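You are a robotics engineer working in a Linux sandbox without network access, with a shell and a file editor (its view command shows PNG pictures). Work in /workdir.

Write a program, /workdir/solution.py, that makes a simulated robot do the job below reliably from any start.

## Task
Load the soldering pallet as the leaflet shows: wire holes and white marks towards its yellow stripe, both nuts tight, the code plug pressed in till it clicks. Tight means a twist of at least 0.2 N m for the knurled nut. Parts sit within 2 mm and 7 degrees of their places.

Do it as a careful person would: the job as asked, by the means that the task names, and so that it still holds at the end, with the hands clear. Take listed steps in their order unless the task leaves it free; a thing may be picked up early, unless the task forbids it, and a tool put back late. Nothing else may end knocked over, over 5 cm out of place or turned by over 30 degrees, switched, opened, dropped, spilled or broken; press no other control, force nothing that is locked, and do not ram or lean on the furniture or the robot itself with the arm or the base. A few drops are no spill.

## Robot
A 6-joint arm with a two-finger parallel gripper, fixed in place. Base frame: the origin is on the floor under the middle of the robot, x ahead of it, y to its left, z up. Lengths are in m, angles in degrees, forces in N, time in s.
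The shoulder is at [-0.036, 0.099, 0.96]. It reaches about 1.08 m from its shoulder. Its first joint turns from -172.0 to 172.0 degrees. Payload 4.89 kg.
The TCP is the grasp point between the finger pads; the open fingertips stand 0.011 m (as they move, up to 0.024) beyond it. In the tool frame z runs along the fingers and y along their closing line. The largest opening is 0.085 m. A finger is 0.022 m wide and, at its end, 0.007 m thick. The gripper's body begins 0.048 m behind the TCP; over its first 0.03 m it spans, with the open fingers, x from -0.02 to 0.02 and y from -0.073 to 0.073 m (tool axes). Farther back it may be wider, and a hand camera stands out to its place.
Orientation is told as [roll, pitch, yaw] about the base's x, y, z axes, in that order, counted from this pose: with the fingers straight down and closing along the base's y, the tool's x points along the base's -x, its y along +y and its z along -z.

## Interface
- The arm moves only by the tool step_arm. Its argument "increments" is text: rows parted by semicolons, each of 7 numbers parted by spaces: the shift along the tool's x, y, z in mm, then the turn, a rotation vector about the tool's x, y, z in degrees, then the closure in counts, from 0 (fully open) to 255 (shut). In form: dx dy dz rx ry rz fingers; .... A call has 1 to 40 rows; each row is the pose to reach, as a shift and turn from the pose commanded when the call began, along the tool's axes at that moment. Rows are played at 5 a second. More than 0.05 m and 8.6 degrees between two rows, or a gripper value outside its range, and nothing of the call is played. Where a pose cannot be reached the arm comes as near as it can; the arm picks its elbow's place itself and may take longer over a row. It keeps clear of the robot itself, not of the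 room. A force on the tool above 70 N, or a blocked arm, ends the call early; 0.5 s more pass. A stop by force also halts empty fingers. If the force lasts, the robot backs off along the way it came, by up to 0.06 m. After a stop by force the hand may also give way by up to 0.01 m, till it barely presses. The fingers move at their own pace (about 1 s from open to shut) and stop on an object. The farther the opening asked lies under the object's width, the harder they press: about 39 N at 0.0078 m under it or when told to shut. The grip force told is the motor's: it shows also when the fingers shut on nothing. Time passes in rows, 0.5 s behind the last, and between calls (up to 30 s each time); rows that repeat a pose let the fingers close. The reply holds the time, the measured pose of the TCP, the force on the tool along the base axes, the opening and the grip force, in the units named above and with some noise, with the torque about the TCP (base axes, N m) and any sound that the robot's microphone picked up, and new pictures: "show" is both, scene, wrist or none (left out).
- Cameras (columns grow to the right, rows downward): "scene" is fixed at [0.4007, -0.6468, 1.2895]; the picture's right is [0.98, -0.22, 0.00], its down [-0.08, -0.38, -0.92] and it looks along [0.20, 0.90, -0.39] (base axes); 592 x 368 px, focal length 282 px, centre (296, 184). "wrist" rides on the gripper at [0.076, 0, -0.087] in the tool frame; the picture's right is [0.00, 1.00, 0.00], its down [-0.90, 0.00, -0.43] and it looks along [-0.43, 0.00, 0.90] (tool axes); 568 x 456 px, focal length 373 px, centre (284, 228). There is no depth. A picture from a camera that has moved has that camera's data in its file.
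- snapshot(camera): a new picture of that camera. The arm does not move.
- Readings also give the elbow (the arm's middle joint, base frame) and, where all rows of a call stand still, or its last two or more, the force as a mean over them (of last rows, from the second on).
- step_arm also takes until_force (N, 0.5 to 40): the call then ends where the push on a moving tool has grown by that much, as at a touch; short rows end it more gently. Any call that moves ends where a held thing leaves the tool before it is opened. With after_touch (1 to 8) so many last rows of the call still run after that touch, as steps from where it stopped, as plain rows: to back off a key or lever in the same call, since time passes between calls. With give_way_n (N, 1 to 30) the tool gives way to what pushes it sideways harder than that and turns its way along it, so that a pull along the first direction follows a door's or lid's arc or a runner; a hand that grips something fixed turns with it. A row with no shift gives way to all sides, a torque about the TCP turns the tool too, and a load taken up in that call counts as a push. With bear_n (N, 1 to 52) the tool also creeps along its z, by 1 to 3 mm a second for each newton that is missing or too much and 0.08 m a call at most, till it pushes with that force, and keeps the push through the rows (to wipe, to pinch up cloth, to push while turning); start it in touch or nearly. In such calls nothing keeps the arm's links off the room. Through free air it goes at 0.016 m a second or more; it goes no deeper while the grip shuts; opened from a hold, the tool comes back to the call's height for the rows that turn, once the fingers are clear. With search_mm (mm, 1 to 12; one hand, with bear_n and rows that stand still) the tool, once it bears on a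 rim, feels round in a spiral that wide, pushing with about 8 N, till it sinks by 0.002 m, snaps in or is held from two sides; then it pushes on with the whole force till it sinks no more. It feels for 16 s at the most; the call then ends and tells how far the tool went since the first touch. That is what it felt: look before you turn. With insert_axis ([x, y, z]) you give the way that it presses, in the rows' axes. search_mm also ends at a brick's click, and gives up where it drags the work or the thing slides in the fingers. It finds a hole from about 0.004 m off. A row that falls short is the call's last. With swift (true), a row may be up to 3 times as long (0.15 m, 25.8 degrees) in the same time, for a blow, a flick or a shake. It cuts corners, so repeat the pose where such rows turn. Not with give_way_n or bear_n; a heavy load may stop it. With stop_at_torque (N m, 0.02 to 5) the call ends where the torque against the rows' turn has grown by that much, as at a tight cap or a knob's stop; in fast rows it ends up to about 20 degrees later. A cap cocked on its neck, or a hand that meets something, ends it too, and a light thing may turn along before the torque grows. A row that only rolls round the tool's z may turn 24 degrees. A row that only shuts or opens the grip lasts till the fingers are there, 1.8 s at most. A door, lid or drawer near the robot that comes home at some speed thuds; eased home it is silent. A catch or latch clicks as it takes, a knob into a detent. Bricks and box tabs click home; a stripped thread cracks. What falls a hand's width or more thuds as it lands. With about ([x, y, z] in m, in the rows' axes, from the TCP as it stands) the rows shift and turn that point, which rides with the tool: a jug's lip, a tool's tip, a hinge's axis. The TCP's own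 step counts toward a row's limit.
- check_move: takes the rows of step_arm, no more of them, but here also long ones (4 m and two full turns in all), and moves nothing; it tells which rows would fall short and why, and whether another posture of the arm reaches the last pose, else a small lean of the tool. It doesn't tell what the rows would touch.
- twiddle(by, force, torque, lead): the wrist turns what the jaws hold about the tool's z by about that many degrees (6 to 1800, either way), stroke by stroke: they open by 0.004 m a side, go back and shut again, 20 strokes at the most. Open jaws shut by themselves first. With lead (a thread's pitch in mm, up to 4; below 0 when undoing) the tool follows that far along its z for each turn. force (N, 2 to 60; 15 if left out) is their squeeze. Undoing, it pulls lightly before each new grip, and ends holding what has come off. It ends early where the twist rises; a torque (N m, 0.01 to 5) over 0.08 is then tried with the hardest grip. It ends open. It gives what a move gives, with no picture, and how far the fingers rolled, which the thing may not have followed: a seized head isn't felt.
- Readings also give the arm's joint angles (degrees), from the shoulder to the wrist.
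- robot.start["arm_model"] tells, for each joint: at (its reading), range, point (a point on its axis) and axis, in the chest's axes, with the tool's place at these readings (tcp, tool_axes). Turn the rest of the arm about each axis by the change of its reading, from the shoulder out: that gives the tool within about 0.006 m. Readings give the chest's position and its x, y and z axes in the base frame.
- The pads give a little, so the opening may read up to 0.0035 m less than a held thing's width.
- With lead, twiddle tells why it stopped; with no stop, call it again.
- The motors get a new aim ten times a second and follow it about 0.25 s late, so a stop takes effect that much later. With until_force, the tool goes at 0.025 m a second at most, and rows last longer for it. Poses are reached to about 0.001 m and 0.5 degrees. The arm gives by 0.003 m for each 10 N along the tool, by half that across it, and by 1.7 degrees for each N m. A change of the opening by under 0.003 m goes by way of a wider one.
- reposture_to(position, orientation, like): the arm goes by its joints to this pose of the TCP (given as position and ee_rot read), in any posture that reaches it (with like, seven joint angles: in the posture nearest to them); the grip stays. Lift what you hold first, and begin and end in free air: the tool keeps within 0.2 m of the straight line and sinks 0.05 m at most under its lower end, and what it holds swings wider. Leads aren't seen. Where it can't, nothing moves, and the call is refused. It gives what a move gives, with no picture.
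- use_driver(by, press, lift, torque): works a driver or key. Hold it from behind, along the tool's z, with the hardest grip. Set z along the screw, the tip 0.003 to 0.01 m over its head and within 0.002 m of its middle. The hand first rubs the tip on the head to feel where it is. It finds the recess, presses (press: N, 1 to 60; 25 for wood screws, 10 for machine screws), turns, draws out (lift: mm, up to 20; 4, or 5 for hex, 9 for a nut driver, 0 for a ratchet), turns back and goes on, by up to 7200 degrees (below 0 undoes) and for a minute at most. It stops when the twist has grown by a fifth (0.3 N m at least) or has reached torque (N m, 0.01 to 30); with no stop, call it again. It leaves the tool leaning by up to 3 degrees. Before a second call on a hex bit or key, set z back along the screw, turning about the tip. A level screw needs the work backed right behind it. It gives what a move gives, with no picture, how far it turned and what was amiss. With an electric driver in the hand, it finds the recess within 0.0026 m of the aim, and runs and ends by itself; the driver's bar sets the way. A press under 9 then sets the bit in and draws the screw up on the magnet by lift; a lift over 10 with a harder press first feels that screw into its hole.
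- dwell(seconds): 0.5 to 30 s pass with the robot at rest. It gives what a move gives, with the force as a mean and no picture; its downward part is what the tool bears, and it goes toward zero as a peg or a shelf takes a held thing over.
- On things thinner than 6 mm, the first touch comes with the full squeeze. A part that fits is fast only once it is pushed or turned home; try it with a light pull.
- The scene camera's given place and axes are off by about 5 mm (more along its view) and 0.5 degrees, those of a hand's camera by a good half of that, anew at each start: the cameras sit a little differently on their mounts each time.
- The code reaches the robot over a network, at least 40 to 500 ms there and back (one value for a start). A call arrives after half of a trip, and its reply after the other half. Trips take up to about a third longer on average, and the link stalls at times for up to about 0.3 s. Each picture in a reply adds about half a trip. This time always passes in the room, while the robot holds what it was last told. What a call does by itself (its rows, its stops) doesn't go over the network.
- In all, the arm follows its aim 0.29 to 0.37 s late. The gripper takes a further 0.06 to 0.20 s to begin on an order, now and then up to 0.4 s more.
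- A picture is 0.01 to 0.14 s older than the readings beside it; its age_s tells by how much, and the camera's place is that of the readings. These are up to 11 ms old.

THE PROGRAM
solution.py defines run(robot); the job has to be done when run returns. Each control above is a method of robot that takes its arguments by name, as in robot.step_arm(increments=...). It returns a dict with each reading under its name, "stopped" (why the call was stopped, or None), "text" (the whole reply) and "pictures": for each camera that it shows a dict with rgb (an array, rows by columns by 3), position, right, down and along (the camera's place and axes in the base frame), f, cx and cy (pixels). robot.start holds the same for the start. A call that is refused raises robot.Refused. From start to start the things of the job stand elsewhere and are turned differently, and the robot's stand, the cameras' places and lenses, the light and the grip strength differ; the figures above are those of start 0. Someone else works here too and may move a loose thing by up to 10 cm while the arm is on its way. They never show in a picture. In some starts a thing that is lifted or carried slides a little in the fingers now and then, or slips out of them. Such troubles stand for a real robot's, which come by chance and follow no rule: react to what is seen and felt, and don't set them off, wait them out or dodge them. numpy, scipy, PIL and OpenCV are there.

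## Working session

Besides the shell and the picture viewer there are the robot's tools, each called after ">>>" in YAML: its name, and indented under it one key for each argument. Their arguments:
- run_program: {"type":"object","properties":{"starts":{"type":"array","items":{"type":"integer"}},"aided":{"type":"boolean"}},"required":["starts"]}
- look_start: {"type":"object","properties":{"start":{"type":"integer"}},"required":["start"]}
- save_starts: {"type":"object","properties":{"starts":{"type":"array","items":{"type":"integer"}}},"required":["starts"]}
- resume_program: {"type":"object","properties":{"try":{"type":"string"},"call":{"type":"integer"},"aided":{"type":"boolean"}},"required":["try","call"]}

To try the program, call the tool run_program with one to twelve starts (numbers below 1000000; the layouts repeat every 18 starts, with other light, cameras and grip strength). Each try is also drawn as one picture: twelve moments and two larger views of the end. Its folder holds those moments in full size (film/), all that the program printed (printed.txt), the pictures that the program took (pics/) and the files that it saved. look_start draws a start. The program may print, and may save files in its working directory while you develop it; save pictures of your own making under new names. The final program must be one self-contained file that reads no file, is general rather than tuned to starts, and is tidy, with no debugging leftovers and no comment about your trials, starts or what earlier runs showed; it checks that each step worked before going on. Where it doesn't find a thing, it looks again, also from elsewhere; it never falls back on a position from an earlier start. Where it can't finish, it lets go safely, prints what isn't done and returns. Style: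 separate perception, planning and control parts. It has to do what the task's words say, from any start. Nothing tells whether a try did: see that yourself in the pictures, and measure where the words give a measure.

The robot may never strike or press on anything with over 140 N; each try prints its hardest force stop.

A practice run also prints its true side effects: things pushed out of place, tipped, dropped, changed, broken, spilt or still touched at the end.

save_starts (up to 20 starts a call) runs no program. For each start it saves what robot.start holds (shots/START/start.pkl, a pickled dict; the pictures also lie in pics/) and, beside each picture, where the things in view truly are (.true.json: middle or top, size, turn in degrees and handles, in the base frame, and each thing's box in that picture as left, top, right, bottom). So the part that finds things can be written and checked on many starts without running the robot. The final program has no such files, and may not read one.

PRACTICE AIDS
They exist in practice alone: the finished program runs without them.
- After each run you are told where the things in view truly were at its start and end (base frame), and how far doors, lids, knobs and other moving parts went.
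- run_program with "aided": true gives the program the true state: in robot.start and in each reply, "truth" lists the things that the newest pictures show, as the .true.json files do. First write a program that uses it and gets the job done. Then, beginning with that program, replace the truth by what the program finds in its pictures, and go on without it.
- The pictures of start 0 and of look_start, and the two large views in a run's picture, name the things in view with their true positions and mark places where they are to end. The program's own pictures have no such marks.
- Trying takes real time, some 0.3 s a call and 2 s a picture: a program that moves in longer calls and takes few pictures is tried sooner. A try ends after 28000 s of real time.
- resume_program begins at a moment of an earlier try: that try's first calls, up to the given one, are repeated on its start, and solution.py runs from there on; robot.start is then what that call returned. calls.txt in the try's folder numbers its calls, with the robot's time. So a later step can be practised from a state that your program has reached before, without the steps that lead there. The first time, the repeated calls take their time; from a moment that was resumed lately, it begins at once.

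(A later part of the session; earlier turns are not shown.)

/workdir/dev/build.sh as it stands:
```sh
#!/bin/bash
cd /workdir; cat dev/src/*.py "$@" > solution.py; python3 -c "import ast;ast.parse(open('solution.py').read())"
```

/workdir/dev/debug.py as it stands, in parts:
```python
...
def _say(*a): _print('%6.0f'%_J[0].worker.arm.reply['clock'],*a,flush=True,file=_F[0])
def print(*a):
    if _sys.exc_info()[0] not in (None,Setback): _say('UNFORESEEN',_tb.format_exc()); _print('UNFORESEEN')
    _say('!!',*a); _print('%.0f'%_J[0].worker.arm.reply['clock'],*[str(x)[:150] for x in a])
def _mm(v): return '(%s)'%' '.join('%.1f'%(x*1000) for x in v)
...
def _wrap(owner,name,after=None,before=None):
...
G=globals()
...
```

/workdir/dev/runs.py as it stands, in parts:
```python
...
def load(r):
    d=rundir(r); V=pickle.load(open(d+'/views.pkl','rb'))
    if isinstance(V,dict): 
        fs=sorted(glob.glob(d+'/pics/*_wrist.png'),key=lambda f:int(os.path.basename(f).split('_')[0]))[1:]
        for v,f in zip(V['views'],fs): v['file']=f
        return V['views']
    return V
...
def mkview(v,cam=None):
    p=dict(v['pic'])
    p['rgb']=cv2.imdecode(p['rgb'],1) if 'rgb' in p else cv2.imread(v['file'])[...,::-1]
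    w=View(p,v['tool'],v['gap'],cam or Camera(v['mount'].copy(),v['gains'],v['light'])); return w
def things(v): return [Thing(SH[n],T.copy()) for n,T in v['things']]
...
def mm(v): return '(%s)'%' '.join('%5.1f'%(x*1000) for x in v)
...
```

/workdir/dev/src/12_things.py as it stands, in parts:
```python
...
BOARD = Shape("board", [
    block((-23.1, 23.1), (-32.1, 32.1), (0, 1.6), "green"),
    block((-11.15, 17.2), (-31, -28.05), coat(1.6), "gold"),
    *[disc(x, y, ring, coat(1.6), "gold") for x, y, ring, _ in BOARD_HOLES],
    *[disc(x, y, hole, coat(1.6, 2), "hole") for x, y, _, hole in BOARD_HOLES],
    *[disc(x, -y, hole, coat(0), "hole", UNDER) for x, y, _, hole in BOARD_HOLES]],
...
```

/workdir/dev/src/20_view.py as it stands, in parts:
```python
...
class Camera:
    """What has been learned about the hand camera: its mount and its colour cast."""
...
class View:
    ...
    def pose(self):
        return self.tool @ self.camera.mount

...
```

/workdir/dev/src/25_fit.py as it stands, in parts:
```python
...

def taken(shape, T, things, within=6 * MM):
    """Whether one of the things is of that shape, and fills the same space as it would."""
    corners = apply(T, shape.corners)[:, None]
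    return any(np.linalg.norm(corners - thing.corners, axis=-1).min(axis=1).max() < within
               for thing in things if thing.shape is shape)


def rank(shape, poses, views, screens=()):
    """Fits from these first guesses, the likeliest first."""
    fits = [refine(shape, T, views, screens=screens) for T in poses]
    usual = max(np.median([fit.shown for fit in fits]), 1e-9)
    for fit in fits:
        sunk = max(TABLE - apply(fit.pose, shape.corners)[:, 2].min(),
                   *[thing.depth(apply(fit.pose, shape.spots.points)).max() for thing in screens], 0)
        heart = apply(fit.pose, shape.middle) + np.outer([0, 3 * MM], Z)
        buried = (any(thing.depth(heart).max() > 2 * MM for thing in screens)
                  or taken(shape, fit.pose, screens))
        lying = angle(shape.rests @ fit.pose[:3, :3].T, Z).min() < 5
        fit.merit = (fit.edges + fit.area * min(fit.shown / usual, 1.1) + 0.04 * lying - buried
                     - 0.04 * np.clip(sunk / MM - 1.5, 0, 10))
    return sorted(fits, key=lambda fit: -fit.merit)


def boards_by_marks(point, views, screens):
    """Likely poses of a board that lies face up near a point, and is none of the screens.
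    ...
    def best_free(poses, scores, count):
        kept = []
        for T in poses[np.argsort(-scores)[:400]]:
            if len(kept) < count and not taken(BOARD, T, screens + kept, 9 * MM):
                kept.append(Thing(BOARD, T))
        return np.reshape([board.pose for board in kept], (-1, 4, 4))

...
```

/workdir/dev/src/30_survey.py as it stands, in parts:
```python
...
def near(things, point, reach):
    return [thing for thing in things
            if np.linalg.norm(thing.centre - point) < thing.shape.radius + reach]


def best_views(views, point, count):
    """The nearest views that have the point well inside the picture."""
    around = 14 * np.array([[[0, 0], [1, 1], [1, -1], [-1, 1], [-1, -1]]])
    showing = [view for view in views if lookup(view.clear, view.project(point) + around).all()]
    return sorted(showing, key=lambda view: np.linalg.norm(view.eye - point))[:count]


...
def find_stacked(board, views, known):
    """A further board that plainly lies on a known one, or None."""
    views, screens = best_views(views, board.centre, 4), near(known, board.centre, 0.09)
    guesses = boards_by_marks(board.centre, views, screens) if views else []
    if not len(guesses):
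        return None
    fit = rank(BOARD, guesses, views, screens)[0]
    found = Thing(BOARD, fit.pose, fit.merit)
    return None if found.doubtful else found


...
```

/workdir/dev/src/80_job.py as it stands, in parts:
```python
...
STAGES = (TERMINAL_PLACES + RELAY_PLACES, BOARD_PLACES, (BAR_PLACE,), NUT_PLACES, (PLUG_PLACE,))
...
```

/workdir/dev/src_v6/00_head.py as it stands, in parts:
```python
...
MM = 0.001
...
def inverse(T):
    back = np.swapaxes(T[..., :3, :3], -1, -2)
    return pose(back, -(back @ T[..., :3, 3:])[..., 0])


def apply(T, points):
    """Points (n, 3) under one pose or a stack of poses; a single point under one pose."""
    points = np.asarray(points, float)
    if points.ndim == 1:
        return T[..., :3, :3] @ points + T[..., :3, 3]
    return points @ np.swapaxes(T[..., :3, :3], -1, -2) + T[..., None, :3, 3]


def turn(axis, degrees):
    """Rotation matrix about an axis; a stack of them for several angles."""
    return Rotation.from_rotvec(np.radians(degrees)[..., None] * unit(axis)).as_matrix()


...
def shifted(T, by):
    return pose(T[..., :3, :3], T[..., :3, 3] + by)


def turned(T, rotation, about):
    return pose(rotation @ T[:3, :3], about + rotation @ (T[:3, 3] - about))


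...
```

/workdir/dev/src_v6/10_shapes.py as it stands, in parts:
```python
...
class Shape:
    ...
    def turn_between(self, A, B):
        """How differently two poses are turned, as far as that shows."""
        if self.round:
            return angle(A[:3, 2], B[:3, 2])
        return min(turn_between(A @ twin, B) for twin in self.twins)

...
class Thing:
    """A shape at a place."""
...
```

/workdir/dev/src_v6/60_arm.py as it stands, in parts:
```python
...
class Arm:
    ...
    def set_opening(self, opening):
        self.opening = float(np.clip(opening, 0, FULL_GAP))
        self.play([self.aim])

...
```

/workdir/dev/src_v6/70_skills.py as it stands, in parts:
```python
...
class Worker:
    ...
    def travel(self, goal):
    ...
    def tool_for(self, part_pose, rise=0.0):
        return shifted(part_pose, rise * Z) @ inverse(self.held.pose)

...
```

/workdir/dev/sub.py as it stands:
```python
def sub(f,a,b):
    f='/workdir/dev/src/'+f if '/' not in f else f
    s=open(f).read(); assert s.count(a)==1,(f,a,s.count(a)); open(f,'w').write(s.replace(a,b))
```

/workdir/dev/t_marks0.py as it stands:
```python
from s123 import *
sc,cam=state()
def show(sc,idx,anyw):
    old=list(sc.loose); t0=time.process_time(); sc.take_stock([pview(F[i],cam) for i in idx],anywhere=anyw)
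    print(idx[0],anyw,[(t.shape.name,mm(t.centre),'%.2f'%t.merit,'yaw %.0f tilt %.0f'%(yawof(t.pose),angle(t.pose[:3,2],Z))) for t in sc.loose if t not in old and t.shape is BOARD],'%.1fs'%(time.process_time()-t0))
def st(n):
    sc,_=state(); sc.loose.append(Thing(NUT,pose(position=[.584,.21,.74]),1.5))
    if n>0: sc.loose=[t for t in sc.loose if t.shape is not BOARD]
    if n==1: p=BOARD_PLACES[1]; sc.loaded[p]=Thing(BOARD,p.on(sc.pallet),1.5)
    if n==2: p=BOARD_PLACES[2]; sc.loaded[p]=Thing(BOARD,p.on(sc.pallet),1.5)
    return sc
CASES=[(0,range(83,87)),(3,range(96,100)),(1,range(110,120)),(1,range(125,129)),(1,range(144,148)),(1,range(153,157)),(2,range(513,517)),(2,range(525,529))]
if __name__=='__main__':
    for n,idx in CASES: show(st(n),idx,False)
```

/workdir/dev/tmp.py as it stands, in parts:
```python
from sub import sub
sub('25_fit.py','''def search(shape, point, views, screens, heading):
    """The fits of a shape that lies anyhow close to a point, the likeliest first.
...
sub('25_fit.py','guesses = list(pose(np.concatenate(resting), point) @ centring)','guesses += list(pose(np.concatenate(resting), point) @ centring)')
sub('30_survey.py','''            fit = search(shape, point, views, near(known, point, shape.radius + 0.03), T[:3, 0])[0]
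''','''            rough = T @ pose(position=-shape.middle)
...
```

```bash
cd /workdir/dev; export OMP_NUM_THREADS=1 OPENBLAS_NUM_THREADS=1; cat t_survey.py; ls -d ../runs/*/views.pkl | sed 's/..\/runs\///;s/\/views.pkl//' | tr '\n' ' '; grep -l FAULT ../runs/*/log.txt | tr '\n' ' '
```

```text
from lib import *
import pickle,resource
cv2.setNumThreads(1)
cal=pickle.load(open('/workdir/data/cal.pkl','rb'))
TN={BAR:'clamp bar',BOARD:'relay board',NUT:'knurled nut',TERMINAL:'screw terminal',RELAY:'cube relay',PLUG:'code plug'}
FN=['clamp parts block','flat parts block','small board rest','plug carton','board case']
sets=[int(a) for a in sys.argv[1:]] or SETS
for s in sets:
    d=dataset(s); cam,V=views_of(d); t0=time.process_time(); msg=[]
    f=find_standing(PALLET,Chart([V['over0']],(0.25,-0.15),(1.05,0.9)))
    e=(f.pose[:2,3]-cal[s][1][:2,3])*1000; msg.append('pallet %.0f %.0f q%.2f'%(*e,f.score))
    P=cal[s][1][:3,3]; cam.mount=cal[s][0]
    vs=[V[n] for n in V if n.startswith('surv')]
    sc=Scene(); sc.pallet=Thing(PALLET,cal[s][1]); sc.leaflets=[find_leaflet(vs+[V['over0']],P+o*Y) for o in (0,-.5)]
    t1=time.process_time(); sc.take_stock(vs)
    for sh,n in zip(FURNISHINGS,FN):
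        if not sc.parts(sh): msg.append('NO '+n); continue
        t=tr(d,n); x=sc.parts(sh)[0]
        if t:
            e=np.linalg.norm(x.centre[:2]-t[0]['centre'][:2])*1000; dy=(yawof(x.pose)-t[0]['yaw']+90)%180-90
            if e>2 or abs(dy)>2: msg.append('%s err %.0f %.0f'%(n,e,dy))
    for sh in SIGNS:
        ts=tr(d,TN[sh]); o=[]
        for x in sc.parts(sh):
            t=min(ts,key=lambda t:np.linalg.norm(x.centre-t['centre'])); e=np.linalg.norm(x.centre-t['centre'])*1000; dt=angle(x.pose[:3,2],Z)-t['tilt']
            o.append('%.1f'%x.merit+('' if e<3 and abs(dt)<8 else '(e%.0f t%.0f)'%(e,dt)))
        msg.append(sh.name.split()[-1][:5]+' '+' '.join(o)+(' MISSING' if sc.missing(sh) else ''))
    ys,xs=np.nonzero(sc.table.extent); msg.append('x>%.0f y<%.0f'%(xs.min()*2-340,ys.max()*2-580))
    print(s,'; '.join(msg),'%.0f+%.0fs'%(t1-t0,time.process_time()-t1),resource.getrusage(0).ru_maxrss//1024,flush=True)
    pickle.dump(([(k.shape.name,k.pose) for k in sc.things],sc.table.bare,sc.table.low,sc.table.high),open('/workdir/data/world_%d.pkl'%s,'wb'))
011_start4 012_start1 012_start15 012_start17 013_start0 013_start1 013_start12 013_start14 013_start15 013_start17 013_start4 013_start6 013_start9 014_start11 014_start13 014_start14 014_start22 014_start29 014_start4 014_start40 014_start5 014_start6 015_start37 015_start38 015_start39 015_start43 015_start44 015_start46 015_start48 015_start49 015_start51 015_start52 016_start54 016_start58 016_start59 016_start60 016_start61 016_start63 016_start65 016_start68 016_start69 016_start71 017_start101 017_start76 017_start77 017_start78 017_start82 017_start83 017_start85 017_start94 019_start32 019_start35 019_start57 019_start79 020_start94 021_start85 ../runs/017_start101/log.txt ../runs/017_start76/log.txt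 ../runs/017_start77/log.txt ../runs/017_start78/log.txt ../runs/017_start82/log.txt ../runs/017_start83/log.txt ../runs/017_start85/log.txt ../runs/017_start94/log.txt ../runs/019_start32/log.txt ../runs/019_start35/log.txt ../runs/019_start57/log.txt ../runs/019_start79/log.txt 
```

```bash
cd /workdir/dev; export OMP_NUM_THREADS=1 OPENBLAS_NUM_THREADS=1; cat > t_stack.py <<'E'
from runs import *
cv2.setNumThreads(1)
# false alarms: look for a further board on each known board where there is none
worst=[]
for r in sys.argv[1:]:
    V=load(r); out=[]
    far=[i for i in range(10,len(V)-3) if all(V[j]['tool'][2,3]>0.86 and not V[j]['held'] for j in range(i,i+3)) and sum(n=='board' for n,_ in V[i+2]['things'])==3]
    pick=[far[int(k)] for k in np.linspace(0,len(far)-1,5)] if far else []
    for i in [1]+pick:
        idx=range(i,i+(8 if i==1 else 3)); ref=V[max(idx[-1],16)]
        cam=Camera(ref['mount'].copy(),ref['gains'],ref['light']); vs=[mkview(V[j],cam) for j in idx]; ts=things(ref)
        for b in [t for t in ts if t.shape is BOARD]:
            w=best_views(vs,b.centre,4); scr=near(ts,b.centre,.09)
            if not w: continue
            g=boards_by_marks(b.centre,w,scr); f=rank(BOARD,g,w,scr)[0]; out.append(f.merit)
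            if f.merit>1.15: print('  ',r,i,len(w),mm(b.centre),mm(f.pose[:3,3]-b.pose[:3,3]),'turn %.0f e%.2f a%.2f view %.2f m%.2f'%(turn_between(f.pose,b.pose),f.edges,f.area,f.in_view,f.merit))
    print(r,len(out),'max %.2f'%max(out,default=0),flush=True)
E
(timeout 560 python3 t_survey.py > /tmp/surv.txt 2>&1 &) ; timeout 560 python3 t_stack.py 015_start37 015_start38 015_start39 015_start43 015_start44 016_start54 016_start58 016_start59 016_start60 016_start61 017_start76 017_start77 017_start78 017_start82 019_start32 019_start35 019_start57 019_start79; cat /tmp/surv.txt
```

```text
   015_start37 1 2 (615.7 423.7 753.8) ( -0.8   0.1   2.9) turn 17 e0.67 a0.74 view 0.67 m1.19
   015_start37 1 2 (614.6 343.6 753.5) ( -0.3  -0.6   2.1) turn 10 e0.74 a0.73 view 0.79 m1.35
   015_start37 64 2 (614.6 343.6 753.5) (  1.8   1.4   2.0) turn 5 e0.56 a0.66 view 0.97 m1.26
015_start37 14 max 1.35
   015_start38 1 3 (347.6 395.6 753.5) (  0.3  -0.7   5.4) turn 12 e0.63 a0.66 view 0.99 m1.36
   015_start38 64 1 (357.7 555.3 753.5) (  3.2  -4.6   3.8) turn 3 e0.61 a0.70 view 1.00 m1.42
015_start38 17 max 1.42
   015_start39 1 3 (466.4 513.6 754.1) ( -0.2  -0.0   2.2) turn 10 e0.66 a0.67 view 0.73 m1.17
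   015_start39 1 3 (466.4 353.8 753.5) ( -0.2  -1.2   5.0) turn 19 e0.63 a0.61 view 0.85 m1.24
   015_start39 66 1 (466.4 513.6 754.1) (  2.4  -5.0   3.1) turn 5 e0.91 a0.66 view 1.00 m1.67
   015_start39 66 1 (466.4 353.8 753.5) (  8.1  12.9  10.6) turn 4 e0.58 a0.63 view 1.00 m1.23
   015_start39 66 2 (466.4 433.8 754.3) (  3.3   2.7   3.4) turn 6 e0.54 a0.60 view 0.87 m1.17
   015_start39 92 1 (624.4 506.8 771.8) (  0.1   0.1   2.6) turn 11 e0.74 a0.57 view 0.80 m1.34
015_start39 18 max 1.67
   015_start43 1 2 (556.4 264.7 755.0) (  0.0  -0.7   4.8) turn 14 e0.66 a0.62 view 0.91 m1.28
   015_start43 18 2 (576.5 342.1 755.2) (  0.6   2.3  -2.4) turn 10 e0.45 a0.69 view 0.19 m1.15
   015_start43 18 3 (596.4 419.6 754.2) ( -0.2  -0.7   7.6) turn 14 e0.56 a0.64 view 0.99 m1.27
   015_start43 18 1 (556.4 264.7 755.0) (  0.0   1.4   5.9) turn 5 e0.74 a0.67 view 1.00 m1.52
   015_start43 118 2 (725.2 335.0 771.8) ( -0.9  -0.1   3.8) turn 8 e0.55 a0.62 view 1.00 m1.16
015_start43 17 max 1.52
   015_start44 1 3 (590.1 404.1 753.4) ( -0.3  -0.6   4.0) turn 13 e0.65 a0.71 view 0.76 m1.23
   015_start44 1 2 (598.5 483.7 753.5) ( -0.0   0.4   1.0) turn 15 e0.71 a0.74 view 0.59 m1.46
   015_start44 1 4 (606.9 563.1 753.2) (  0.1   0.7   2.1) turn 7 e0.64 a0.68 view 0.80 m1.23
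   015_start44 66 2 (598.5 483.7 753.5) (  2.5  -2.2   4.1) turn 1 e0.57 a0.60 view 1.00 m1.21
015_start44 17 max 1.46
   016_start54 1 3 (483.7 381.0 754.2) ( -0.1  -0.2   1.4) turn 10 e0.70 a0.65 view 0.52 m1.25
016_start54 18 max 1.25
   016_start58 1 3 (515.4 393.5 753.8) ( -0.4  -0.3   2.3) turn 9 e0.62 a0.65 view 0.82 m1.34
   016_start58 25 2 (509.6 553.4 753.8) (  0.1  -0.9   2.9) turn 6 e0.61 a0.64 view 0.98 m1.31
   016_start58 56 3 (509.6 553.4 753.8) (  0.0  -0.8   2.4) turn 7 e0.54 a0.67 view 0.87 m1.29
016_start58 18 max 1.34
   016_start59 1 3 (531.2 329.9 753.9) ( -0.1   0.2   2.9) turn 13 e0.66 a0.61 view 0.80 m1.33
   016_start59 1 3 (515.0 251.4 753.8) ( -0.0  -0.3   5.1) turn 17 e0.59 a0.67 view 0.79 m1.28
   016_start59 81 2 (675.1 334.8 771.8) (  0.4   0.3   1.5) turn 7 e0.62 a0.60 view 0.76 m1.25
   016_start59 81 2 (675.0 262.8 771.8) (  0.7   1.4   2.1) turn 6 e0.59 a0.67 view 0.87 m1.33
016_start59 18 max 1.33
   016_start60 1 3 (413.6 434.2 754.6) ( -0.2   0.5   3.0) turn 10 e0.61 a0.72 view 0.80 m1.39
   016_start60 56 1 (417.1 513.9 754.3) ( -4.5   7.8  -8.3) turn 4 e0.68 a0.97 view 0.03 m1.74
   016_start60 56 1 (409.7 354.3 754.0) ( -5.7  -7.8  -7.8) turn 4 e0.64 a0.80 view 0.02 m1.53
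016_start60 18 max 1.74
   016_start61 64 1 (596.4 419.8 753.6) (  5.6   4.9  12.6) turn 3 e1.00 a0.60 view 0.47 m1.70
   016_start61 91 1 (725.1 407.1 771.8) ( -7.8  -0.5   3.8) turn 4 e0.66 a0.45 view 0.99 m1.15
   016_start61 100 2 (725.0 406.8 771.8) ( -0.9  -4.2   4.7) turn 7 e0.62 a0.54 view 0.98 m1.18
016_start61 16 max 1.70
   017_start76 1 2 (515.3 393.2 754.1) ( -0.7   1.2   5.3) turn 12 e0.55 a0.63 view 0.97 m1.18
   017_start76 1 2 (512.2 473.1 754.1) ( -0.7  -2.2   4.0) turn 9 e0.51 a0.63 view 0.96 m1.19
   017_start76 26 2 (515.3 393.2 754.1) ( -0.6   0.2   7.8) turn 28 e0.46 a0.69 view 0.83 m1.18
017_start76 18 max 1.19
   017_start77 27 1 (531.1 329.5 754.2) ( 11.0  -7.8  16.1) turn 5 e0.69 a0.48 view 1.00 m1.22
   017_start77 27 1 (547.2 407.7 753.8) (  2.9  -6.5   6.3) turn 3 e0.62 a0.59 view 1.00 m1.28
017_start77 17 max 1.28
   017_start78 1 3 (409.8 354.2 753.2) ( -0.0  -0.5   3.9) turn 15 e0.68 a0.64 view 0.72 m1.21
   017_start78 1 2 (413.5 434.3 753.3) (  0.1   0.3   1.2) turn 16 e0.64 a0.55 view 0.64 m1.18
   017_start78 1 2 (417.3 514.2 753.3) ( -0.1  -0.4   3.0) turn 8 e0.69 a0.72 view 0.84 m1.44
   017_start78 26 1 (409.8 354.2 753.2) (  0.3   0.9   3.8) turn 6 e0.72 a0.68 view 1.00 m1.44
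   017_start78 56 2 (409.8 354.2 753.2) ( -0.4  -0.0   1.9) turn 32 e0.70 a0.61 view 0.60 m1.23
   017_start78 74 2 (417.3 514.2 753.3) (  0.2   0.5   4.9) turn 11 e0.67 a0.67 view 0.86 m1.37
017_start78 18 max 1.44
   017_start82 163 1 (625.1 362.9 771.8) (  0.6   5.7  -2.1) turn 1 e0.90 a0.81 view 0.05 m1.18
017_start82 16 max 1.18
   019_start32 1 3 (549.5 377.3 753.7) ( -0.2   1.6   4.5) turn 9 e0.48 a0.62 view 0.97 m1.16
   019_start32 1 4 (550.9 217.5 753.6) ( -0.4   1.8   4.9) turn 6 e0.52 a0.61 view 0.92 m1.19
   019_start32 58 2 (550.1 297.5 753.7) (  0.5  -1.6   3.0) turn 4 e0.60 a0.65 view 1.00 m1.35
   019_start32 58 1 (549.5 377.3 753.7) ( -3.6   6.2  -7.2) turn 6 e0.49 a0.74 view 0.09 m1.28
   019_start32 60 1 (550.1 297.5 753.7) (  0.5  -1.2   2.0) turn 7 e0.75 a0.80 view 0.53 m1.62
019_start32 15 max 1.62
   019_start35 1 2 (594.5 431.3 754.1) ( -0.2   0.1   1.4) turn 14 e0.70 a0.75 view 0.63 m1.15
   019_start35 1 3 (587.5 352.0 754.2) ( -0.2  -0.2   2.3) turn 19 e0.71 a0.65 view 0.65 m1.21
   019_start35 43 2 (594.5 431.3 754.1) (  3.3   3.4   4.5) turn 3 e0.57 a0.61 view 1.00 m1.28
   019_start35 51 2 (587.5 352.0 754.2) (  1.1   2.3   0.3) turn 9 e0.55 a0.54 view 0.69 m1.15
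   019_start35 51 3 (601.4 510.8 753.9) ( -0.5  -1.3   1.2) turn 8 e0.57 a0.65 view 0.71 m1.27
   019_start35 52 2 (594.5 431.3 754.1) ( -2.8   1.3  -3.4) turn 3 e0.46 a0.81 view 0.03 m1.34
   019_start35 52 2 (587.5 352.0 754.2) (  2.2  -2.6   7.6) turn 4 e0.67 a0.71 view 1.00 m1.49
   019_start35 52 2 (601.4 510.8 753.9) (  3.8  -9.9  10.7) turn 6 e0.59 a0.60 view 1.00 m1.25
   019_start35 53 2 (587.5 352.0 754.2) (  2.2  -2.6   7.6) turn 4 e0.67 a0.71 view 1.00 m1.49
019_start35 16 max 1.49
   019_start57 1 3 (466.4 514.1 753.5) (  0.0  -0.2   4.3) turn 18 e0.63 a0.56 view 0.83 m1.16
   019_start57 1 3 (466.3 354.1 753.3) (  0.0   0.2   2.8) turn 10 e0.66 a0.63 view 0.88 m1.35
   019_start57 31 1 (466.4 514.1 753.5) (  3.2  -5.2   2.7) turn 5 e1.00 a0.63 view 1.00 m1.72
   019_start57 40 2 (466.4 514.1 753.5) (  3.4  -6.5   6.8) turn 5 e0.53 a0.60 view 1.00 m1.23
019_start57 16 max 1.72
   019_start79 1 2 (556.2 264.8 753.6) (  0.4   1.4   7.2) turn 20 e0.62 a0.57 view 0.93 m1.18
   019_start79 37 1 (596.4 419.7 753.6) (  6.0  -6.7   5.9) turn 5 e0.97 a0.60 view 1.00 m1.62
   019_start79 45 3 (596.4 419.7 753.6) (  2.1  -4.0   3.9) turn 1 e0.53 a0.64 view 0.99 m1.23
   019_start79 46 2 (596.4 419.7 753.6) (  3.7  -8.8   9.3) turn 4 e0.58 a0.59 view 0.99 m1.21
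   019_start79 47 1 (596.4 419.7 753.6) (  0.6  -4.1   2.8) turn 7 e0.81 a0.64 view 0.97 m1.51
019_start79 15 max 1.62
18 pallet 4 -1 q1.52; bar 1.6; board 1.7 1.7 1.3; nut 1.9 1.6; termi 1.8 1.8 1.7; relay 1.5 1.5 1.5; plug 1.4; x>-246 y<310 2+29s 211
19 pallet -1 2 q1.42; bar 1.4; board 1.5 1.5 1.5; nut 1.4 1.2; termi 1.8 1.6 1.6; relay 1.4 1.4 1.3; plug 1.5; x>-246 y<310 1+24s 230
20 pallet 3 0 q1.75; bar 1.7; board 1.7 1.7 1.3; nut 1.8 1.7; termi 1.9 1.9 1.8; relay 1.9 1.6 1.5; plug 1.6; x>-248 y<310 2+24s 241
21 pallet 4 2 q1.58; bar 1.7; board 1.7 1.7 1.7; nut 1.8 1.6; termi 1.8 1.8 1.6; relay 1.9 1.4 1.4; plug 1.5; x>-246 y<312 2+25s 243
```

```bash
cd /workdir/dev; export OMP_NUM_THREADS=1 OPENBLAS_NUM_THREADS=1; pkill -f t_survey.py; python3 - <<'E'
from sub import sub
s=open('src/25_fit.py').read()
a=s.index('def taken('); b=s.index('def rank(')
s=s[:a]+'''def taken_by_a_board(T, things):
    """Whether, seen from above, a board at that pose would be one of the things over again."""
    corners = apply(T, BOARD.corners)[:, None, :2]
    gaps = [np.linalg.norm(corners - thing.corners[:, :2], axis=-1)
            for thing in things if thing.shape is BOARD]
    return any(max(gap.min(axis=0).max(), gap.min(axis=1).max()) < 11 * MM for gap in gaps)


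'''+s[b:]
open('src/25_fit.py','w').write(s)
sub('25_fit.py','or taken(shape, fit.pose, screens))','or shape is BOARD and taken_by_a_board(fit.pose, screens))')
sub('25_fit.py','not taken(BOARD, T, screens + kept, 9 * MM)','not taken_by_a_board(T, screens + kept)')
sub('30_survey.py','''    guesses = boards_by_marks(board.centre, views, screens) if views else []
    if not len(guesses):
        return None
    fit = rank(BOARD, guesses, views, screens)[0]
    found = Thing(BOARD, fit.pose, fit.merit)
    return None if found.doubtful else found
''','''    if len(views) < 2:
        return None
    fit = rank(BOARD, boards_by_marks(board.centre, views, screens), views, screens)[0]
    found = Thing(BOARD, fit.pose, fit.merit)
    return found if not found.doubtful and fit.edges > 0.7 and fit.in_view > 0.4 else None
''')
E
sed -i 's/if not w: continue/if len(w)<2: continue/; s/f.merit>1.15/f.merit>1.1/' t_stack.py
(timeout 560 python3 t_survey.py > /tmp/surv.txt 2>&1 &) ; timeout 560 python3 t_stack.py 015_start37 015_start38 015_start39 015_start43 015_start44 016_start54 016_start58 016_start59 016_start60 016_start61 017_start76 017_start77 017_start78 017_start82 019_start32 019_start35 019_start57 019_start79; python3 t_marks0.py; cat /tmp/surv.txt
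```

```text
   015_start37 1 2 (615.7 423.7 753.8) ( -1.2  -3.9   7.7) turn 43 e0.57 a0.59 view 0.78 m1.19
   015_start37 1 3 (616.5 503.7 754.4) ( -1.3  -3.1  13.9) turn 41 e0.53 a0.57 view 0.93 m1.11
   015_start37 1 2 (614.6 343.6 753.5) ( -3.1   1.3  20.3) turn 42 e0.53 a0.55 view 0.98 m1.12
015_start37 13 max 1.19
   015_start38 1 3 (347.6 395.6 753.5) (  0.7  -3.7  10.1) turn 31 e0.51 a0.56 view 0.93 m1.10
   015_start38 90 2 (524.6 413.3 771.8) (  1.3  10.3   9.9) turn 7 e0.49 a0.56 view 0.69 m1.11
015_start38 13 max 1.11
015_start39 13 max 1.03
015_start43 14 max 1.09
015_start44 15 max 1.09
016_start54 16 max 1.03
016_start58 18 max 0.97
016_start59 17 max 1.09
016_start60 16 max 1.00
   016_start61 1 2 (576.5 342.5 753.6) ( -0.9  -3.9  11.4) turn 38 e0.52 a0.63 view 0.91 m1.18
   016_start61 100 3 (724.9 262.8 771.8) ( -3.4  -7.0   8.3) turn 7 e0.54 a0.56 view 0.98 m1.13
016_start61 13 max 1.18
017_start76 15 max 0.93
   017_start77 1 3 (531.1 329.5 754.2) ( -1.7  -5.0  16.1) turn 43 e0.48 a0.59 view 1.00 m1.13
017_start77 13 max 1.13
   017_start78 56 2 (413.5 434.3 753.3) (  7.0 -10.0  20.4) turn 7 e0.54 a0.56 view 1.00 m1.13
   017_start78 74 2 (417.3 514.2 753.3) (  0.4  -3.2  13.1) turn 39 e0.59 a0.65 view 0.89 m1.16
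017_start78 14 max 1.16
017_start82 14 max 1.01
019_start32 11 max 0.93
   019_start35 1 3 (601.4 510.8 753.9) ( -0.3   3.8  11.2) turn 38 e0.48 a0.60 view 0.90 m1.12
019_start35 12 max 1.12
019_start57 11 max 1.10
   019_start79 46 2 (556.2 264.8 753.6) (  3.8  -5.4   9.4) turn 15 e0.48 a0.59 view 1.00 m1.11
   019_start79 47 2 (556.2 264.8 753.6) (  3.8  -5.4   9.4) turn 15 e0.48 a0.59 view 1.00 m1.11
019_start79 11 max 1.11
83 False [('board', '(669.1 380.9 772.9)', '1.56', 'yaw -29 tilt 17')] 1.9s
96 False [('board', '(669.0 380.9 772.9)', '1.46', 'yaw -28 tilt 17'), ('board', '(674.7 331.6 780.5)', '1.56', 'yaw -94 tilt 15')] 5.0s
110 False [('board', '(669.0 381.3 772.8)', '1.51', 'yaw -29 tilt 16')] 1.8s
125 False [('board', '(669.0 381.5 772.8)', '1.60', 'yaw -29 tilt 17')] 1.1s
144 False [('board', '(669.1 381.4 773.1)', '1.68', 'yaw -29 tilt 16')] 1.1s
153 False [('board', '(669.1 381.3 773.0)', '1.61', 'yaw -29 tilt 17')] 1.1s
513 False [('board', '(669.1 313.1 773.1)', '1.51', 'yaw -48 tilt 18')] 9.1s
525 False [('board', '(669.2 312.9 772.5)', '1.67', 'yaw -48 tilt 17')] 6.0s
18 pallet 4 -1 q1.52; bar 1.6; board 1.7 1.7 1.3; nut 1.9 1.6; termi 1.8 1.8 1.7; relay 1.5 1.5 1.5; plug 1.4; x>-246 y<310 2+30s 210
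19 pallet -1 2 q1.42; bar 1.4; board 1.5 1.5 1.5; nut 1.4 1.2; termi 1.8 1.6 1.6; relay 1.4 1.4 1.3; plug 1.5; x>-246 y<310 2+26s 232
20 pallet 3 0 q1.75; bar 1.7; board 1.7 1.7 1.3; nut 1.8 1.7; termi 1.9 1.9 1.8; relay 1.9 1.6 1.5; plug 1.6; x>-248 y<310 2+23s 239
21 pallet 4 2 q1.58; bar 1.7; board 1.7 1.7 1.7; nut 1.8 1.6; termi 1.8 1.8 1.6; relay 1.9 1.4 1.4; plug 1.5; x>-246 y<312 2+24s 243
22 pallet 1 -4 q1.57; bar 1.7; board 1.7 1.6 1.6; nut 1.9 1.8; termi 1.9(e7 t3) 1.8 1.6; relay 1.5 1.5 1.4; plug 1.5; x>-248 y<386 1+27s 244
```

```bash
cd /workdir/dev; cat > exp4.py <<'E'


# ---- dev only: boards dropped onto loaded boards
import zlib as _z
_FA={'k':0}
def _setup(robot):
    _FA['rng']=np.random.default_rng(_z.crc32(np.ascontiguousarray(robot.start['pictures']['wrist']['rgb']).tobytes()))
    _CAP[0]=2000; G['STAGES']=STAGES[:2]
def _fault(w,place):
    if place.shape is not BOARD: return
    k=_FA['k']; _FA['k']+=1; rng=_FA['rng']; sc=w.scene
    if k in (1,3):
        twin=inverse(w.plan.pallet)@w.plan.end; T=sc.pallet.pose@twin
        off=np.array([-rng.uniform(20,62),rng.uniform(-15,15),rng.uniform(28,40)])*MM; spin=rng.uniform(-30,30)
        T=shifted(turned(T,turn(Z,spin),T[:3,3]),sc.pallet.pose[:3,:3]@off)
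        w.travel(w.tool_for(T)); o=w.arm.opening; w.arm.set_opening(w.plan.width+.012); w.arm.set_opening(o); _say('FAULT dropped board',_mm(off),'%.0f'%spin)
_wrap(Worker,'bring_to',None,_fault)
_run1=run
def run(robot):
    _run1(robot); raise RuntimeError('harness build')
E
cat /tmp/surv.txt; ./build.sh dev/debug.py dev/exp4.py; pkill -f t_survey.py
```

```text
18 pallet 4 -1 q1.52; bar 1.6; board 1.7 1.7 1.3; nut 1.9 1.6; termi 1.8 1.8 1.7; relay 1.5 1.5 1.5; plug 1.4; x>-246 y<310 2+30s 210
19 pallet -1 2 q1.42; bar 1.4; board 1.5 1.5 1.5; nut 1.4 1.2; termi 1.8 1.6 1.6; relay 1.4 1.4 1.3; plug 1.5; x>-246 y<310 2+26s 232
20 pallet 3 0 q1.75; bar 1.7; board 1.7 1.7 1.3; nut 1.8 1.7; termi 1.9 1.9 1.8; relay 1.9 1.6 1.5; plug 1.6; x>-248 y<310 2+23s 239
21 pallet 4 2 q1.58; bar 1.7; board 1.7 1.7 1.7; nut 1.8 1.6; termi 1.8 1.8 1.6; relay 1.9 1.4 1.4; plug 1.5; x>-246 y<312 2+24s 243
22 pallet 1 -4 q1.57; bar 1.7; board 1.7 1.6 1.6; nut 1.9 1.8; termi 1.9(e7 t3) 1.8 1.6; relay 1.5 1.5 1.4; plug 1.5; x>-248 y<386 1+27s 244
23 pallet 2 1 q1.60; bar 1.9; board 1.7 1.7 1.6; nut 1.7 1.1(e1 t11); termi 1.8 1.8 1.7; relay 1.5 1.5 1.4; plug 1.3; x>-246 y<310 1+28s 244
```

>>> run_program:
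  starts: [108,109,114,117,122]

```text
start 108: the program crashed; ended at 904 s after 405 calls; force stops 0; side effects: none; picture: runs/025_start108/film.png
truly, at the start (base frame, m): screw terminal middle [0.525, 0.529, 0.751], turned 36.0 degrees; cube relay middle [0.417, 0.526, 0.751], turned -71.0 degrees; relay board middle [0.479, 0.461, 0.754], turned -87.0 degrees; screw terminal middle [0.744, 0.468, 0.751], turned 165.0 degrees; cube relay middle [0.418, 0.601, 0.751], turned -53.0 degrees; relay board middle [0.484, 0.381, 0.754], turned 93.0 degrees; screw terminal middle [0.722, 0.33, 0.751], turned -72.0 degrees; cube relay middle [0.719, 0.624, 0.751], turned 153.0 degrees; relay board middle [0.489, 0.293, 0.754], turned -86.0 degrees; clamp bar middle [0.565, 0.188, 0.761], turned 5.0 degrees; knurled nut middle [0.502, 0.399, 0.761], turned -146.0 degrees; knurled nut middle [0.47, 0.238, 0.746], turned 103.0 degrees; code plug middle [0.532, 0.037, 0.757], turned 43.0 degrees; small board rest middle [0.484, 0.381, 0.746], turned -87.0 degrees
truly, at the end (base frame, m): screw terminal middle [0.604, 0.313, 0.765], turned -90.0 degrees; cube relay middle [0.64, 0.457, 0.765], turned -90.0 degrees; relay board middle [0.625, 0.457, 0.772], turned -90.0 degrees; relay board middle [0.625, 0.313, 0.772], turned -90.0 degrees; screw terminal middle [0.604, 0.457, 0.765], turned -90.0 degrees; cube relay middle [0.64, 0.385, 0.765], turned -90.0 degrees; relay board middle [0.625, 0.385, 0.772], turned -90.0 degrees; clamp bar middle [0.565, 0.188, 0.761], turned 5.0 degrees; knurled nut middle [0.735, 0.376, 0.746], turned -101.0 degrees; knurled nut middle [0.47, 0.238, 0.746], turned 103.0 degrees; code plug middle [0.532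, 0.037, 0.757], turned 43.0 degrees; soldering pallet middle [0.625, 0.385, 0.766], turned -90.0 degrees; small board rest middle [0.484, 0.381, 0.746], turned -87.0 degrees; flat parts block middle [0.555, 0.607, 0.744], turned -90.0 degrees; leaflet middle [0.887, 0.423, 0.873], turned -93.0 degrees; clamp parts block middle [0.561, 0.159, 0.747], turned -85.0 degrees
truly, parts that move: blue mailer left inner wall turns from 90 (shut) to 0 (open) degrees: 0 at the start, 0 to 0 on the way, 0 at the end; blue mailer left wall top turns from 90 (shut) to 0 (open) degrees: 0 at the start, 0 to 0 on the way, 0 at the end
569 Setback: the board has slipped out of the fingers.
783 Setback: the board has slipped out of the fingers.
904 Not done: a clamp bar is not in its place; a knurled nut is not in its place; a knurled nut is not in its place; a code plug is not in its place.
904 cpu 117 s, 119 views, 207 MB
Traceback (most recent call last):
  File "solution.py", line 2823, in run
    _run1(robot); raise RuntimeError('harness build')
                  ^^^^^^^^^^^^^^^^^^^^^^^^^^^^^^^^^^^
RuntimeError: harness build

start 109: the program crashed; ended at 953 s after 421 calls; force stops 0; side effects: none; picture: runs/025_start109/film.png
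truly, at the start (base frame, m): screw terminal middle [0.611, 0.674, 0.756], turned -49.0 degrees; relay board middle [0.617, 0.503, 0.754], turned -91.0 degrees; screw terminal middle [0.538, 0.502, 0.751], turned 144.0 degrees; cube relay middle [0.61, 0.593, 0.759], turned 107.0 degrees; relay board middle [0.616, 0.423, 0.754], turned 89.0 degrees; relay board middle [0.615, 0.343, 0.754], turned -91.0 degrees; clamp bar middle [0.721, 0.077, 0.749], turned -8.0 degrees; knurled nut middle [0.553, 0.101, 0.751], turned 144.0 degrees; red board tray middle [0.035, 0.73, 0.766], turned 0.0 degrees
truly, at the end (base frame, m): screw terminal middle [0.704, 0.385, 0.765], turned -90.0 degrees; cube relay middle [0.74, 0.457, 0.765], turned -90.0 degrees; relay board middle [0.725, 0.313, 0.772], turned -90.0 degrees; cube relay middle [0.74, 0.313, 0.765], turned -90.0 degrees; relay board middle [0.725, 0.385, 0.772], turned -90.0 degrees; screw terminal middle [0.704, 0.457, 0.765], turned -90.0 degrees; cube relay middle [0.74, 0.385, 0.765], turned -90.0 degrees; relay board middle [0.725, 0.457, 0.772], turned -90.0 degrees; clamp bar middle [0.721, 0.077, 0.749], turned -8.0 degrees; knurled nut middle [0.553, 0.101, 0.751], turned 144.0 degrees; knurled nut middle [0.493, 0.289, 0.746], turned -96.0 degrees; code plug middle [0.815, 0.266, 0.757], turned -131.0 degrees; soldering pallet middle [0.725, 0.385, 0.766], turned -90.0 degrees; small board rest middle [0.616, 0.423, 0.746], turned -91.0 degrees; flat parts block middle [0.643, 0.616, 0.744], turned -86.0 degrees; leaflet middle [0.99, 0.302, 0.873], turned -93.0 degrees
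truly, parts that move: blue mailer left inner wall turns from 90 (shut) to 0 (open) degrees: 0 at the start, 0 to 0 on the way, 0 at the end; blue mailer left wall top turns from 90 (shut) to 0 (open) degrees: 0 at the start, 0 to 0 on the way, 0 at the end; blue mailer left outer wall turns from 90 (shut) to 0 (open) degrees: -0 at the start, -0 to -0 on the way, -0 at the end; blue mailer left front ear turns from 90 (shut) to 0 (open) degrees: -0 at the start, -0 to -0 on the way, -0 at the end; blue mailer left back ear turns from 90 (shut) to 0 (open) degrees: 0 at the start, 0 to 0 on the way, 0 at the end; blue mailer left lid wing turns from 90 (shut) to 0 (open) degrees: 0 at the start, 0 to 0 on the way, 0 at the end
125 Setback: the fingers didn't close on the screw terminal as they should.
705 Setback: the board has slipped out of the fingers.
854 Setback: the board has slipped out of the fingers.
952 Not done: a clamp bar is not in its place; a knurled nut is not in its place; a knurled nut is not in its place; a code plug is not in its place.
952 cpu 113 s, 123 views, 274 MB
Traceback (most recent call last):
  File "solution.py", line 2823, in run
    _run1(robot); raise RuntimeError('harness build')
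                  ^^^^^^^^^^^^^^^^^^^^^^^^^^^^^^^^^^^
RuntimeError: harness build

start 114: the program crashed; ended at 889 s after 393 calls; force stops 0; side effects: none; picture: runs/025_start114/film.png
truly, at the start (base frame, m): relay board middle [0.417, 0.514, 0.754], turned -93.0 degrees; relay board middle [0.414, 0.434, 0.754], turned 87.0 degrees; relay board middle [0.41, 0.354, 0.754], turned -93.0 degrees; clamp bar middle [0.412, 0.117, 0.76], turned 115.0 degrees; knurled nut middle [0.691, 0.319, 0.746], turned -162.0 degrees; code plug middle [0.544, 0.111, 0.757], turned -125.0 degrees; board case middle [0.655, 0.06, 0.748], turned -6.0 degrees; blue mailer left back ear middle [0.57, -0.05, 0.741], turned to -0.0 degrees (shut 90.0, open 0.0); blue mailer left inner wall middle [0.485, 0.023, 0.742], turned to 0.0 degrees (shut 90.0, open 0.0); blue mailer left lid wing middle [0.656, -0.061, 0.741], turned to 0.0 degrees (shut 90.0, open 0.0); blue mailer left wall top middle [0.485, -0.009, 0.741], turned to -0.0 degrees (shut 90.0, open 0.0); blue mailer left outer wall middle [0.485, -0.042, 0.741], turned to -0.0 degrees (shut 90.0, open 0.0); clamp parts block middle [0.525, 0.21, 0.747], turned -90.0 degrees; blue mailer back wall middle [0.571, -0.165, 0.741], turned to -0.0 degrees (shut 90.0, open 0.0); plug carton middle [0.392, 0.075, 0.748], turned -85.0 degrees; blue mailer lid middle [0.655, -0.165, 0.741], turned to -0.0 degrees (shut 90.0, open 0.0)
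truly, at the end (base frame, m): screw terminal middle [0.554, 0.363, 0.765], turned -90.0 degrees; cube relay middle [0.59, 0.435, 0.765], turned -90.0 degrees; relay board middle [0.575, 0.363, 0.772], turned -90.0 degrees; screw terminal middle [0.554, 0.507, 0.765], turned -90.0 degrees; cube relay middle [0.59, 0.363, 0.765], turned -90.0 degrees; relay board middle [0.575, 0.507, 0.772], turned -90.0 degrees; screw terminal middle [0.554, 0.435, 0.765], turned -90.0 degrees; cube relay middle [0.59, 0.507, 0.765], turned -90.0 degrees; relay board middle [0.575, 0.435, 0.772], turned -90.0 degrees; clamp bar middle [0.412, 0.117, 0.76], turned 115.0 degrees; knurled nut middle [0.691, 0.319, 0.746], turned -162.0 degrees; knurled nut middle [0.452, 0.282, 0.746], turned -127.0 degrees; code plug middle [0.544, 0.111, 0.757], turned -125.0 degrees; soldering pallet middle [0.575, 0.435, 0.766], turned -90.0 degrees; small board rest middle [0.414, 0.434, 0.746], turned -93.0 degrees; flat parts block middle [0.5, 0.663, 0.744], turned -90.0 degrees
truly, parts that move: blue mailer left back ear turns from 90 (shut) to 0 (open) degrees: -0 at the start, -0 to -0 on the way, -0 at the end; blue mailer left inner wall turns from 90 (shut) to 0 (open) degrees: 0 at the start, 0 to 0 on the way, 0 at the end; blue mailer left lid wing turns from 90 (shut) to 0 (open) degrees: 0 at the start, 0 to 0 on the way, 0 at the end; blue mailer left wall top turns from 90 (shut) to 0 (open) degrees: -0 at the start, -0 to -0 on the way, -0 at the end; blue mailer left outer wall turns from 90 (shut) to 0 (open) degrees: -0 at the start, -0 to -0 on the way, -0 at the end; blue mailer back wall turns from 90 (shut) to 0 (open) degrees: -0 at the start, -0 to -0 on the way, -0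 at the end; blue mailer lid turns from 90 (shut) to 0 (open) degrees: -0 at the start, -0 to -0 on the way, -0 at the end; blue mailer left front ear turns from 90 (shut) to 0 (open) degrees: -0 at the start, -0 to -0 on the way, -0 at the end
566 Setback: the board has slipped out of the fingers.
778 Setback: the board has slipped out of the fingers.
889 Not done: a clamp bar is not in its place; a knurled nut is not in its place; a knurled nut is not in its place; a code plug is not in its place.
889 cpu 108 s, 116 views, 209 MB
Traceback (most recent call last):
  File "solution.py", line 2823, in run
    _run1(robot); raise RuntimeError('harness build')
                  ^^^^^^^^^^^^^^^^^^^^^^^^^^^^^^^^^^^
RuntimeError: harness build

start 117: the program crashed; ended at 803 s after 399 calls; force stops 0; side effects: none; picture: runs/025_start117/film.png
truly, at the start (base frame, m): screw terminal middle [0.616, 0.614, 0.759], turned 97.0 degrees; cube relay middle [0.546, 0.625, 0.759], turned -160.0 degrees; relay board middle [0.455, 0.503, 0.754], turned -88.0 degrees; screw terminal middle [0.385, 0.701, 0.751], turned -16.0 degrees; cube relay middle [0.381, 0.583, 0.751], turned -180.0 degrees; relay board middle [0.458, 0.423, 0.754], turned 92.0 degrees; screw terminal middle [0.681, 0.373, 0.751], turned 76.0 degrees; cube relay middle [0.361, 0.521, 0.751], turned -111.0 degrees; relay board middle [0.461, 0.343, 0.754], turned -88.0 degrees; clamp bar middle [0.454, 0.353, 0.761], turned -107.0 degrees; knurled nut middle [0.539, 0.119, 0.746], turned 131.0 degrees; knurled nut middle [0.636, 0.076, 0.749], turned 119.0 degrees; code plug middle [0.667, 0.334, 0.757], turned 110.0 degrees; board case middle [0.652, 0.031, 0.748], turned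 -15.0 degrees; blue mailer left back ear middle [0.57, -0.05, 0.741], turned to 0.0 degrees (shut 90.0, open 0.0); blue mailer left lid wing middle [0.656, -0.061, 0.741], turned to 0.0 degrees (shut 90.0, open 0.0)
truly, at the end (base frame, m): screw terminal middle [0.554, 0.507, 0.765], turned -90.0 degrees; relay board middle [0.575, 0.507, 0.772], turned -90.0 degrees; screw terminal middle [0.554, 0.363, 0.765], turned -90.0 degrees; cube relay middle [0.59, 0.435, 0.765], turned -90.0 degrees; relay board middle [0.575, 0.435, 0.772], turned -90.0 degrees; cube relay middle [0.59, 0.507, 0.765], turned -90.0 degrees; relay board middle [0.575, 0.363, 0.772], turned -90.0 degrees; clamp bar middle [0.556, 0.205, 0.761], turned -165.0 degrees; knurled nut middle [0.539, 0.119, 0.746], turned 131.0 degrees; knurled nut middle [0.636, 0.076, 0.749], turned 119.0 degrees; code plug middle [0.667, 0.334, 0.757], turned 110.0 degrees; soldering pallet middle [0.575, 0.435, 0.766], turned -90.0 degrees; small board rest middle [0.458, 0.423, 0.746], turned -88.0 degrees; flat parts block middle [0.525, 0.647, 0.744], turned -92.0 degrees; leaflet middle [0.819, 0.43, 0.873], turned -89.0 degrees; clamp parts block middle [0.556, 0.201, 0.747], turned -88.0 degrees
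truly, parts that move: blue mailer left back ear turns from 90 (shut) to 0 (open) degrees: 0 at the start, 0 to 0 on the way, 0 at the end; blue mailer left lid wing turns from 90 (shut) to 0 (open) degrees: 0 at the start, 0 to 0 on the way, 0 at the end; blue mailer left inner wall turns from 90 (shut) to 0 (open) degrees: 0 at the start, 0 to 0 on the way, 0 at the end
576 Setback: the board has slipped out of the fingers.
701 Setback: the board has slipped out of the fingers.
802 Not done: a clamp bar is not in its place; a knurled nut is not in its place; a knurled nut is not in its place; a code plug is not in its place.
802 cpu 116 s, 119 views, 215 MB
Traceback (most recent call last):
  File "solution.py", line 2823, in run
    _run1(robot); raise RuntimeError('harness build')
                  ^^^^^^^^^^^^^^^^^^^^^^^^^^^^^^^^^^^
RuntimeError: harness build

start 122: the program crashed; ended at 1060 s after 473 calls; force stops 0; side effects: none; picture: runs/025_start122/film.png
truly, at the start (base frame, m): relay board middle [0.55, 0.377, 0.754], turned -90.0 degrees; relay board middle [0.55, 0.297, 0.754], turned 90.0 degrees; relay board middle [0.551, 0.217, 0.754], turned -90.0 degrees; clamp bar middle [0.727, -0.007, 0.746], turned -1.0 degrees; knurled nut middle [0.572, 0.119, 0.761], turned 53.0 degrees; knurled nut middle [0.747, 0.106, 0.761], turned -56.0 degrees; code plug middle [0.464, 0.195, 0.757], turned 28.0 degrees; clamp parts block middle [0.612, 0.074, 0.747], turned -88.0 degrees; blue mailer left inner wall middle [0.585, -0.127, 0.741], turned to 0.0 degrees (shut 90.0, open 0.0); plug carton middle [0.492, -0.075, 0.748], turned -85.0 degrees; blue mailer left wall top middle [0.585, -0.159, 0.741], turned to 0.0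 degrees (shut 90.0, open 0.0); board case middle [0.755, -0.09, 0.748], turned -6.0 degrees; blue mailer left outer wall middle [0.585, -0.192, 0.741], turned to -0.0 degrees (shut 90.0, open 0.0); blue mailer left back ear middle [0.67, -0.2, 0.741], turned to 0.0 degrees (shut 90.0, open 0.0); blue mailer left front ear middle [0.5, -0.2, 0.741], turned to -0.0 degrees (shut 90.0, open 0.0); blue mailer left lid wing middle [0.756, -0.211, 0.741], turned to 0.0 degrees (shut 90.0, open 0.0)
truly, at the end (base frame, m): screw terminal middle [0.654, 0.357, 0.765], turned -90.0 degrees; cube relay middle [0.69, 0.285, 0.765], turned -90.0 degrees; relay board middle [0.675, 0.285, 0.772], turned -90.0 degrees; screw terminal middle [0.654, 0.213, 0.765], turned -90.0 degrees; cube relay middle [0.69, 0.357, 0.765], turned -90.0 degrees; relay board middle [0.675, 0.357, 0.772], turned -90.0 degrees; cube relay middle [0.69, 0.213, 0.765], turned -90.0 degrees; relay board middle [0.675, 0.213, 0.772], turned -90.0 degrees; clamp bar middle [0.727, -0.007, 0.746], turned -1.0 degrees; knurled nut middle [0.572, 0.119, 0.761], turned 53.0 degrees; knurled nut middle [0.747, 0.106, 0.761], turned -56.0 degrees; code plug middle [0.464, 0.195, 0.757], turned 28.0 degrees; soldering pallet middle [0.675, 0.285, 0.766], turned -90.0 degrees; small board rest middle [0.55, 0.297, 0.746], turned -90.0 degrees; leaflet middle [0.895, 0.236, 0.873], turned -92.0 degrees; flat parts block middle [0.61, 0.506, 0.744], turned -88.0 degrees
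truly, parts that move: blue mailer left inner wall turns from 90 (shut) to 0 (open) degrees: 0 at the start, 0 to 0 on the way, 0 at the end; blue mailer left wall top turns from 90 (shut) to 0 (open) degrees: 0 at the start, 0 to 0 on the way, 0 at the end; blue mailer left outer wall turns from 90 (shut) to 0 (open) degrees: -0 at the start, -0 to -0 on the way, -0 at the end; blue mailer left back ear turns from 90 (shut) to 0 (open) degrees: 0 at the start, 0 to 0 on the way, 0 at the end; blue mailer left front ear turns from 90 (shut) to 0 (open) degrees: -0 at the start, -0 to -0 on the way, -0 at the end; blue mailer left lid wing turns from 90 (shut) to 0 (open) degrees: 0 at the start, 0 to 0 on the way, 0 at the end
752 Setback: the board has slipped out of the fingers.
958 Setback: the board has slipped out of the fingers.
1060 Not done: a clamp bar is not in its place; a knurled nut is not in its place; a knurled nut is not in its place; a code plug is not in its place.
1060 cpu 145 s, 132 views, 265 MB
Traceback (most recent call last):
  File "solution.py", line 2823, in run
    _run1(robot); raise RuntimeError('harness build')
                  ^^^^^^^^^^^^^^^^^^^^^^^^^^^^^^^^^^^
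RuntimeError: harness build
```

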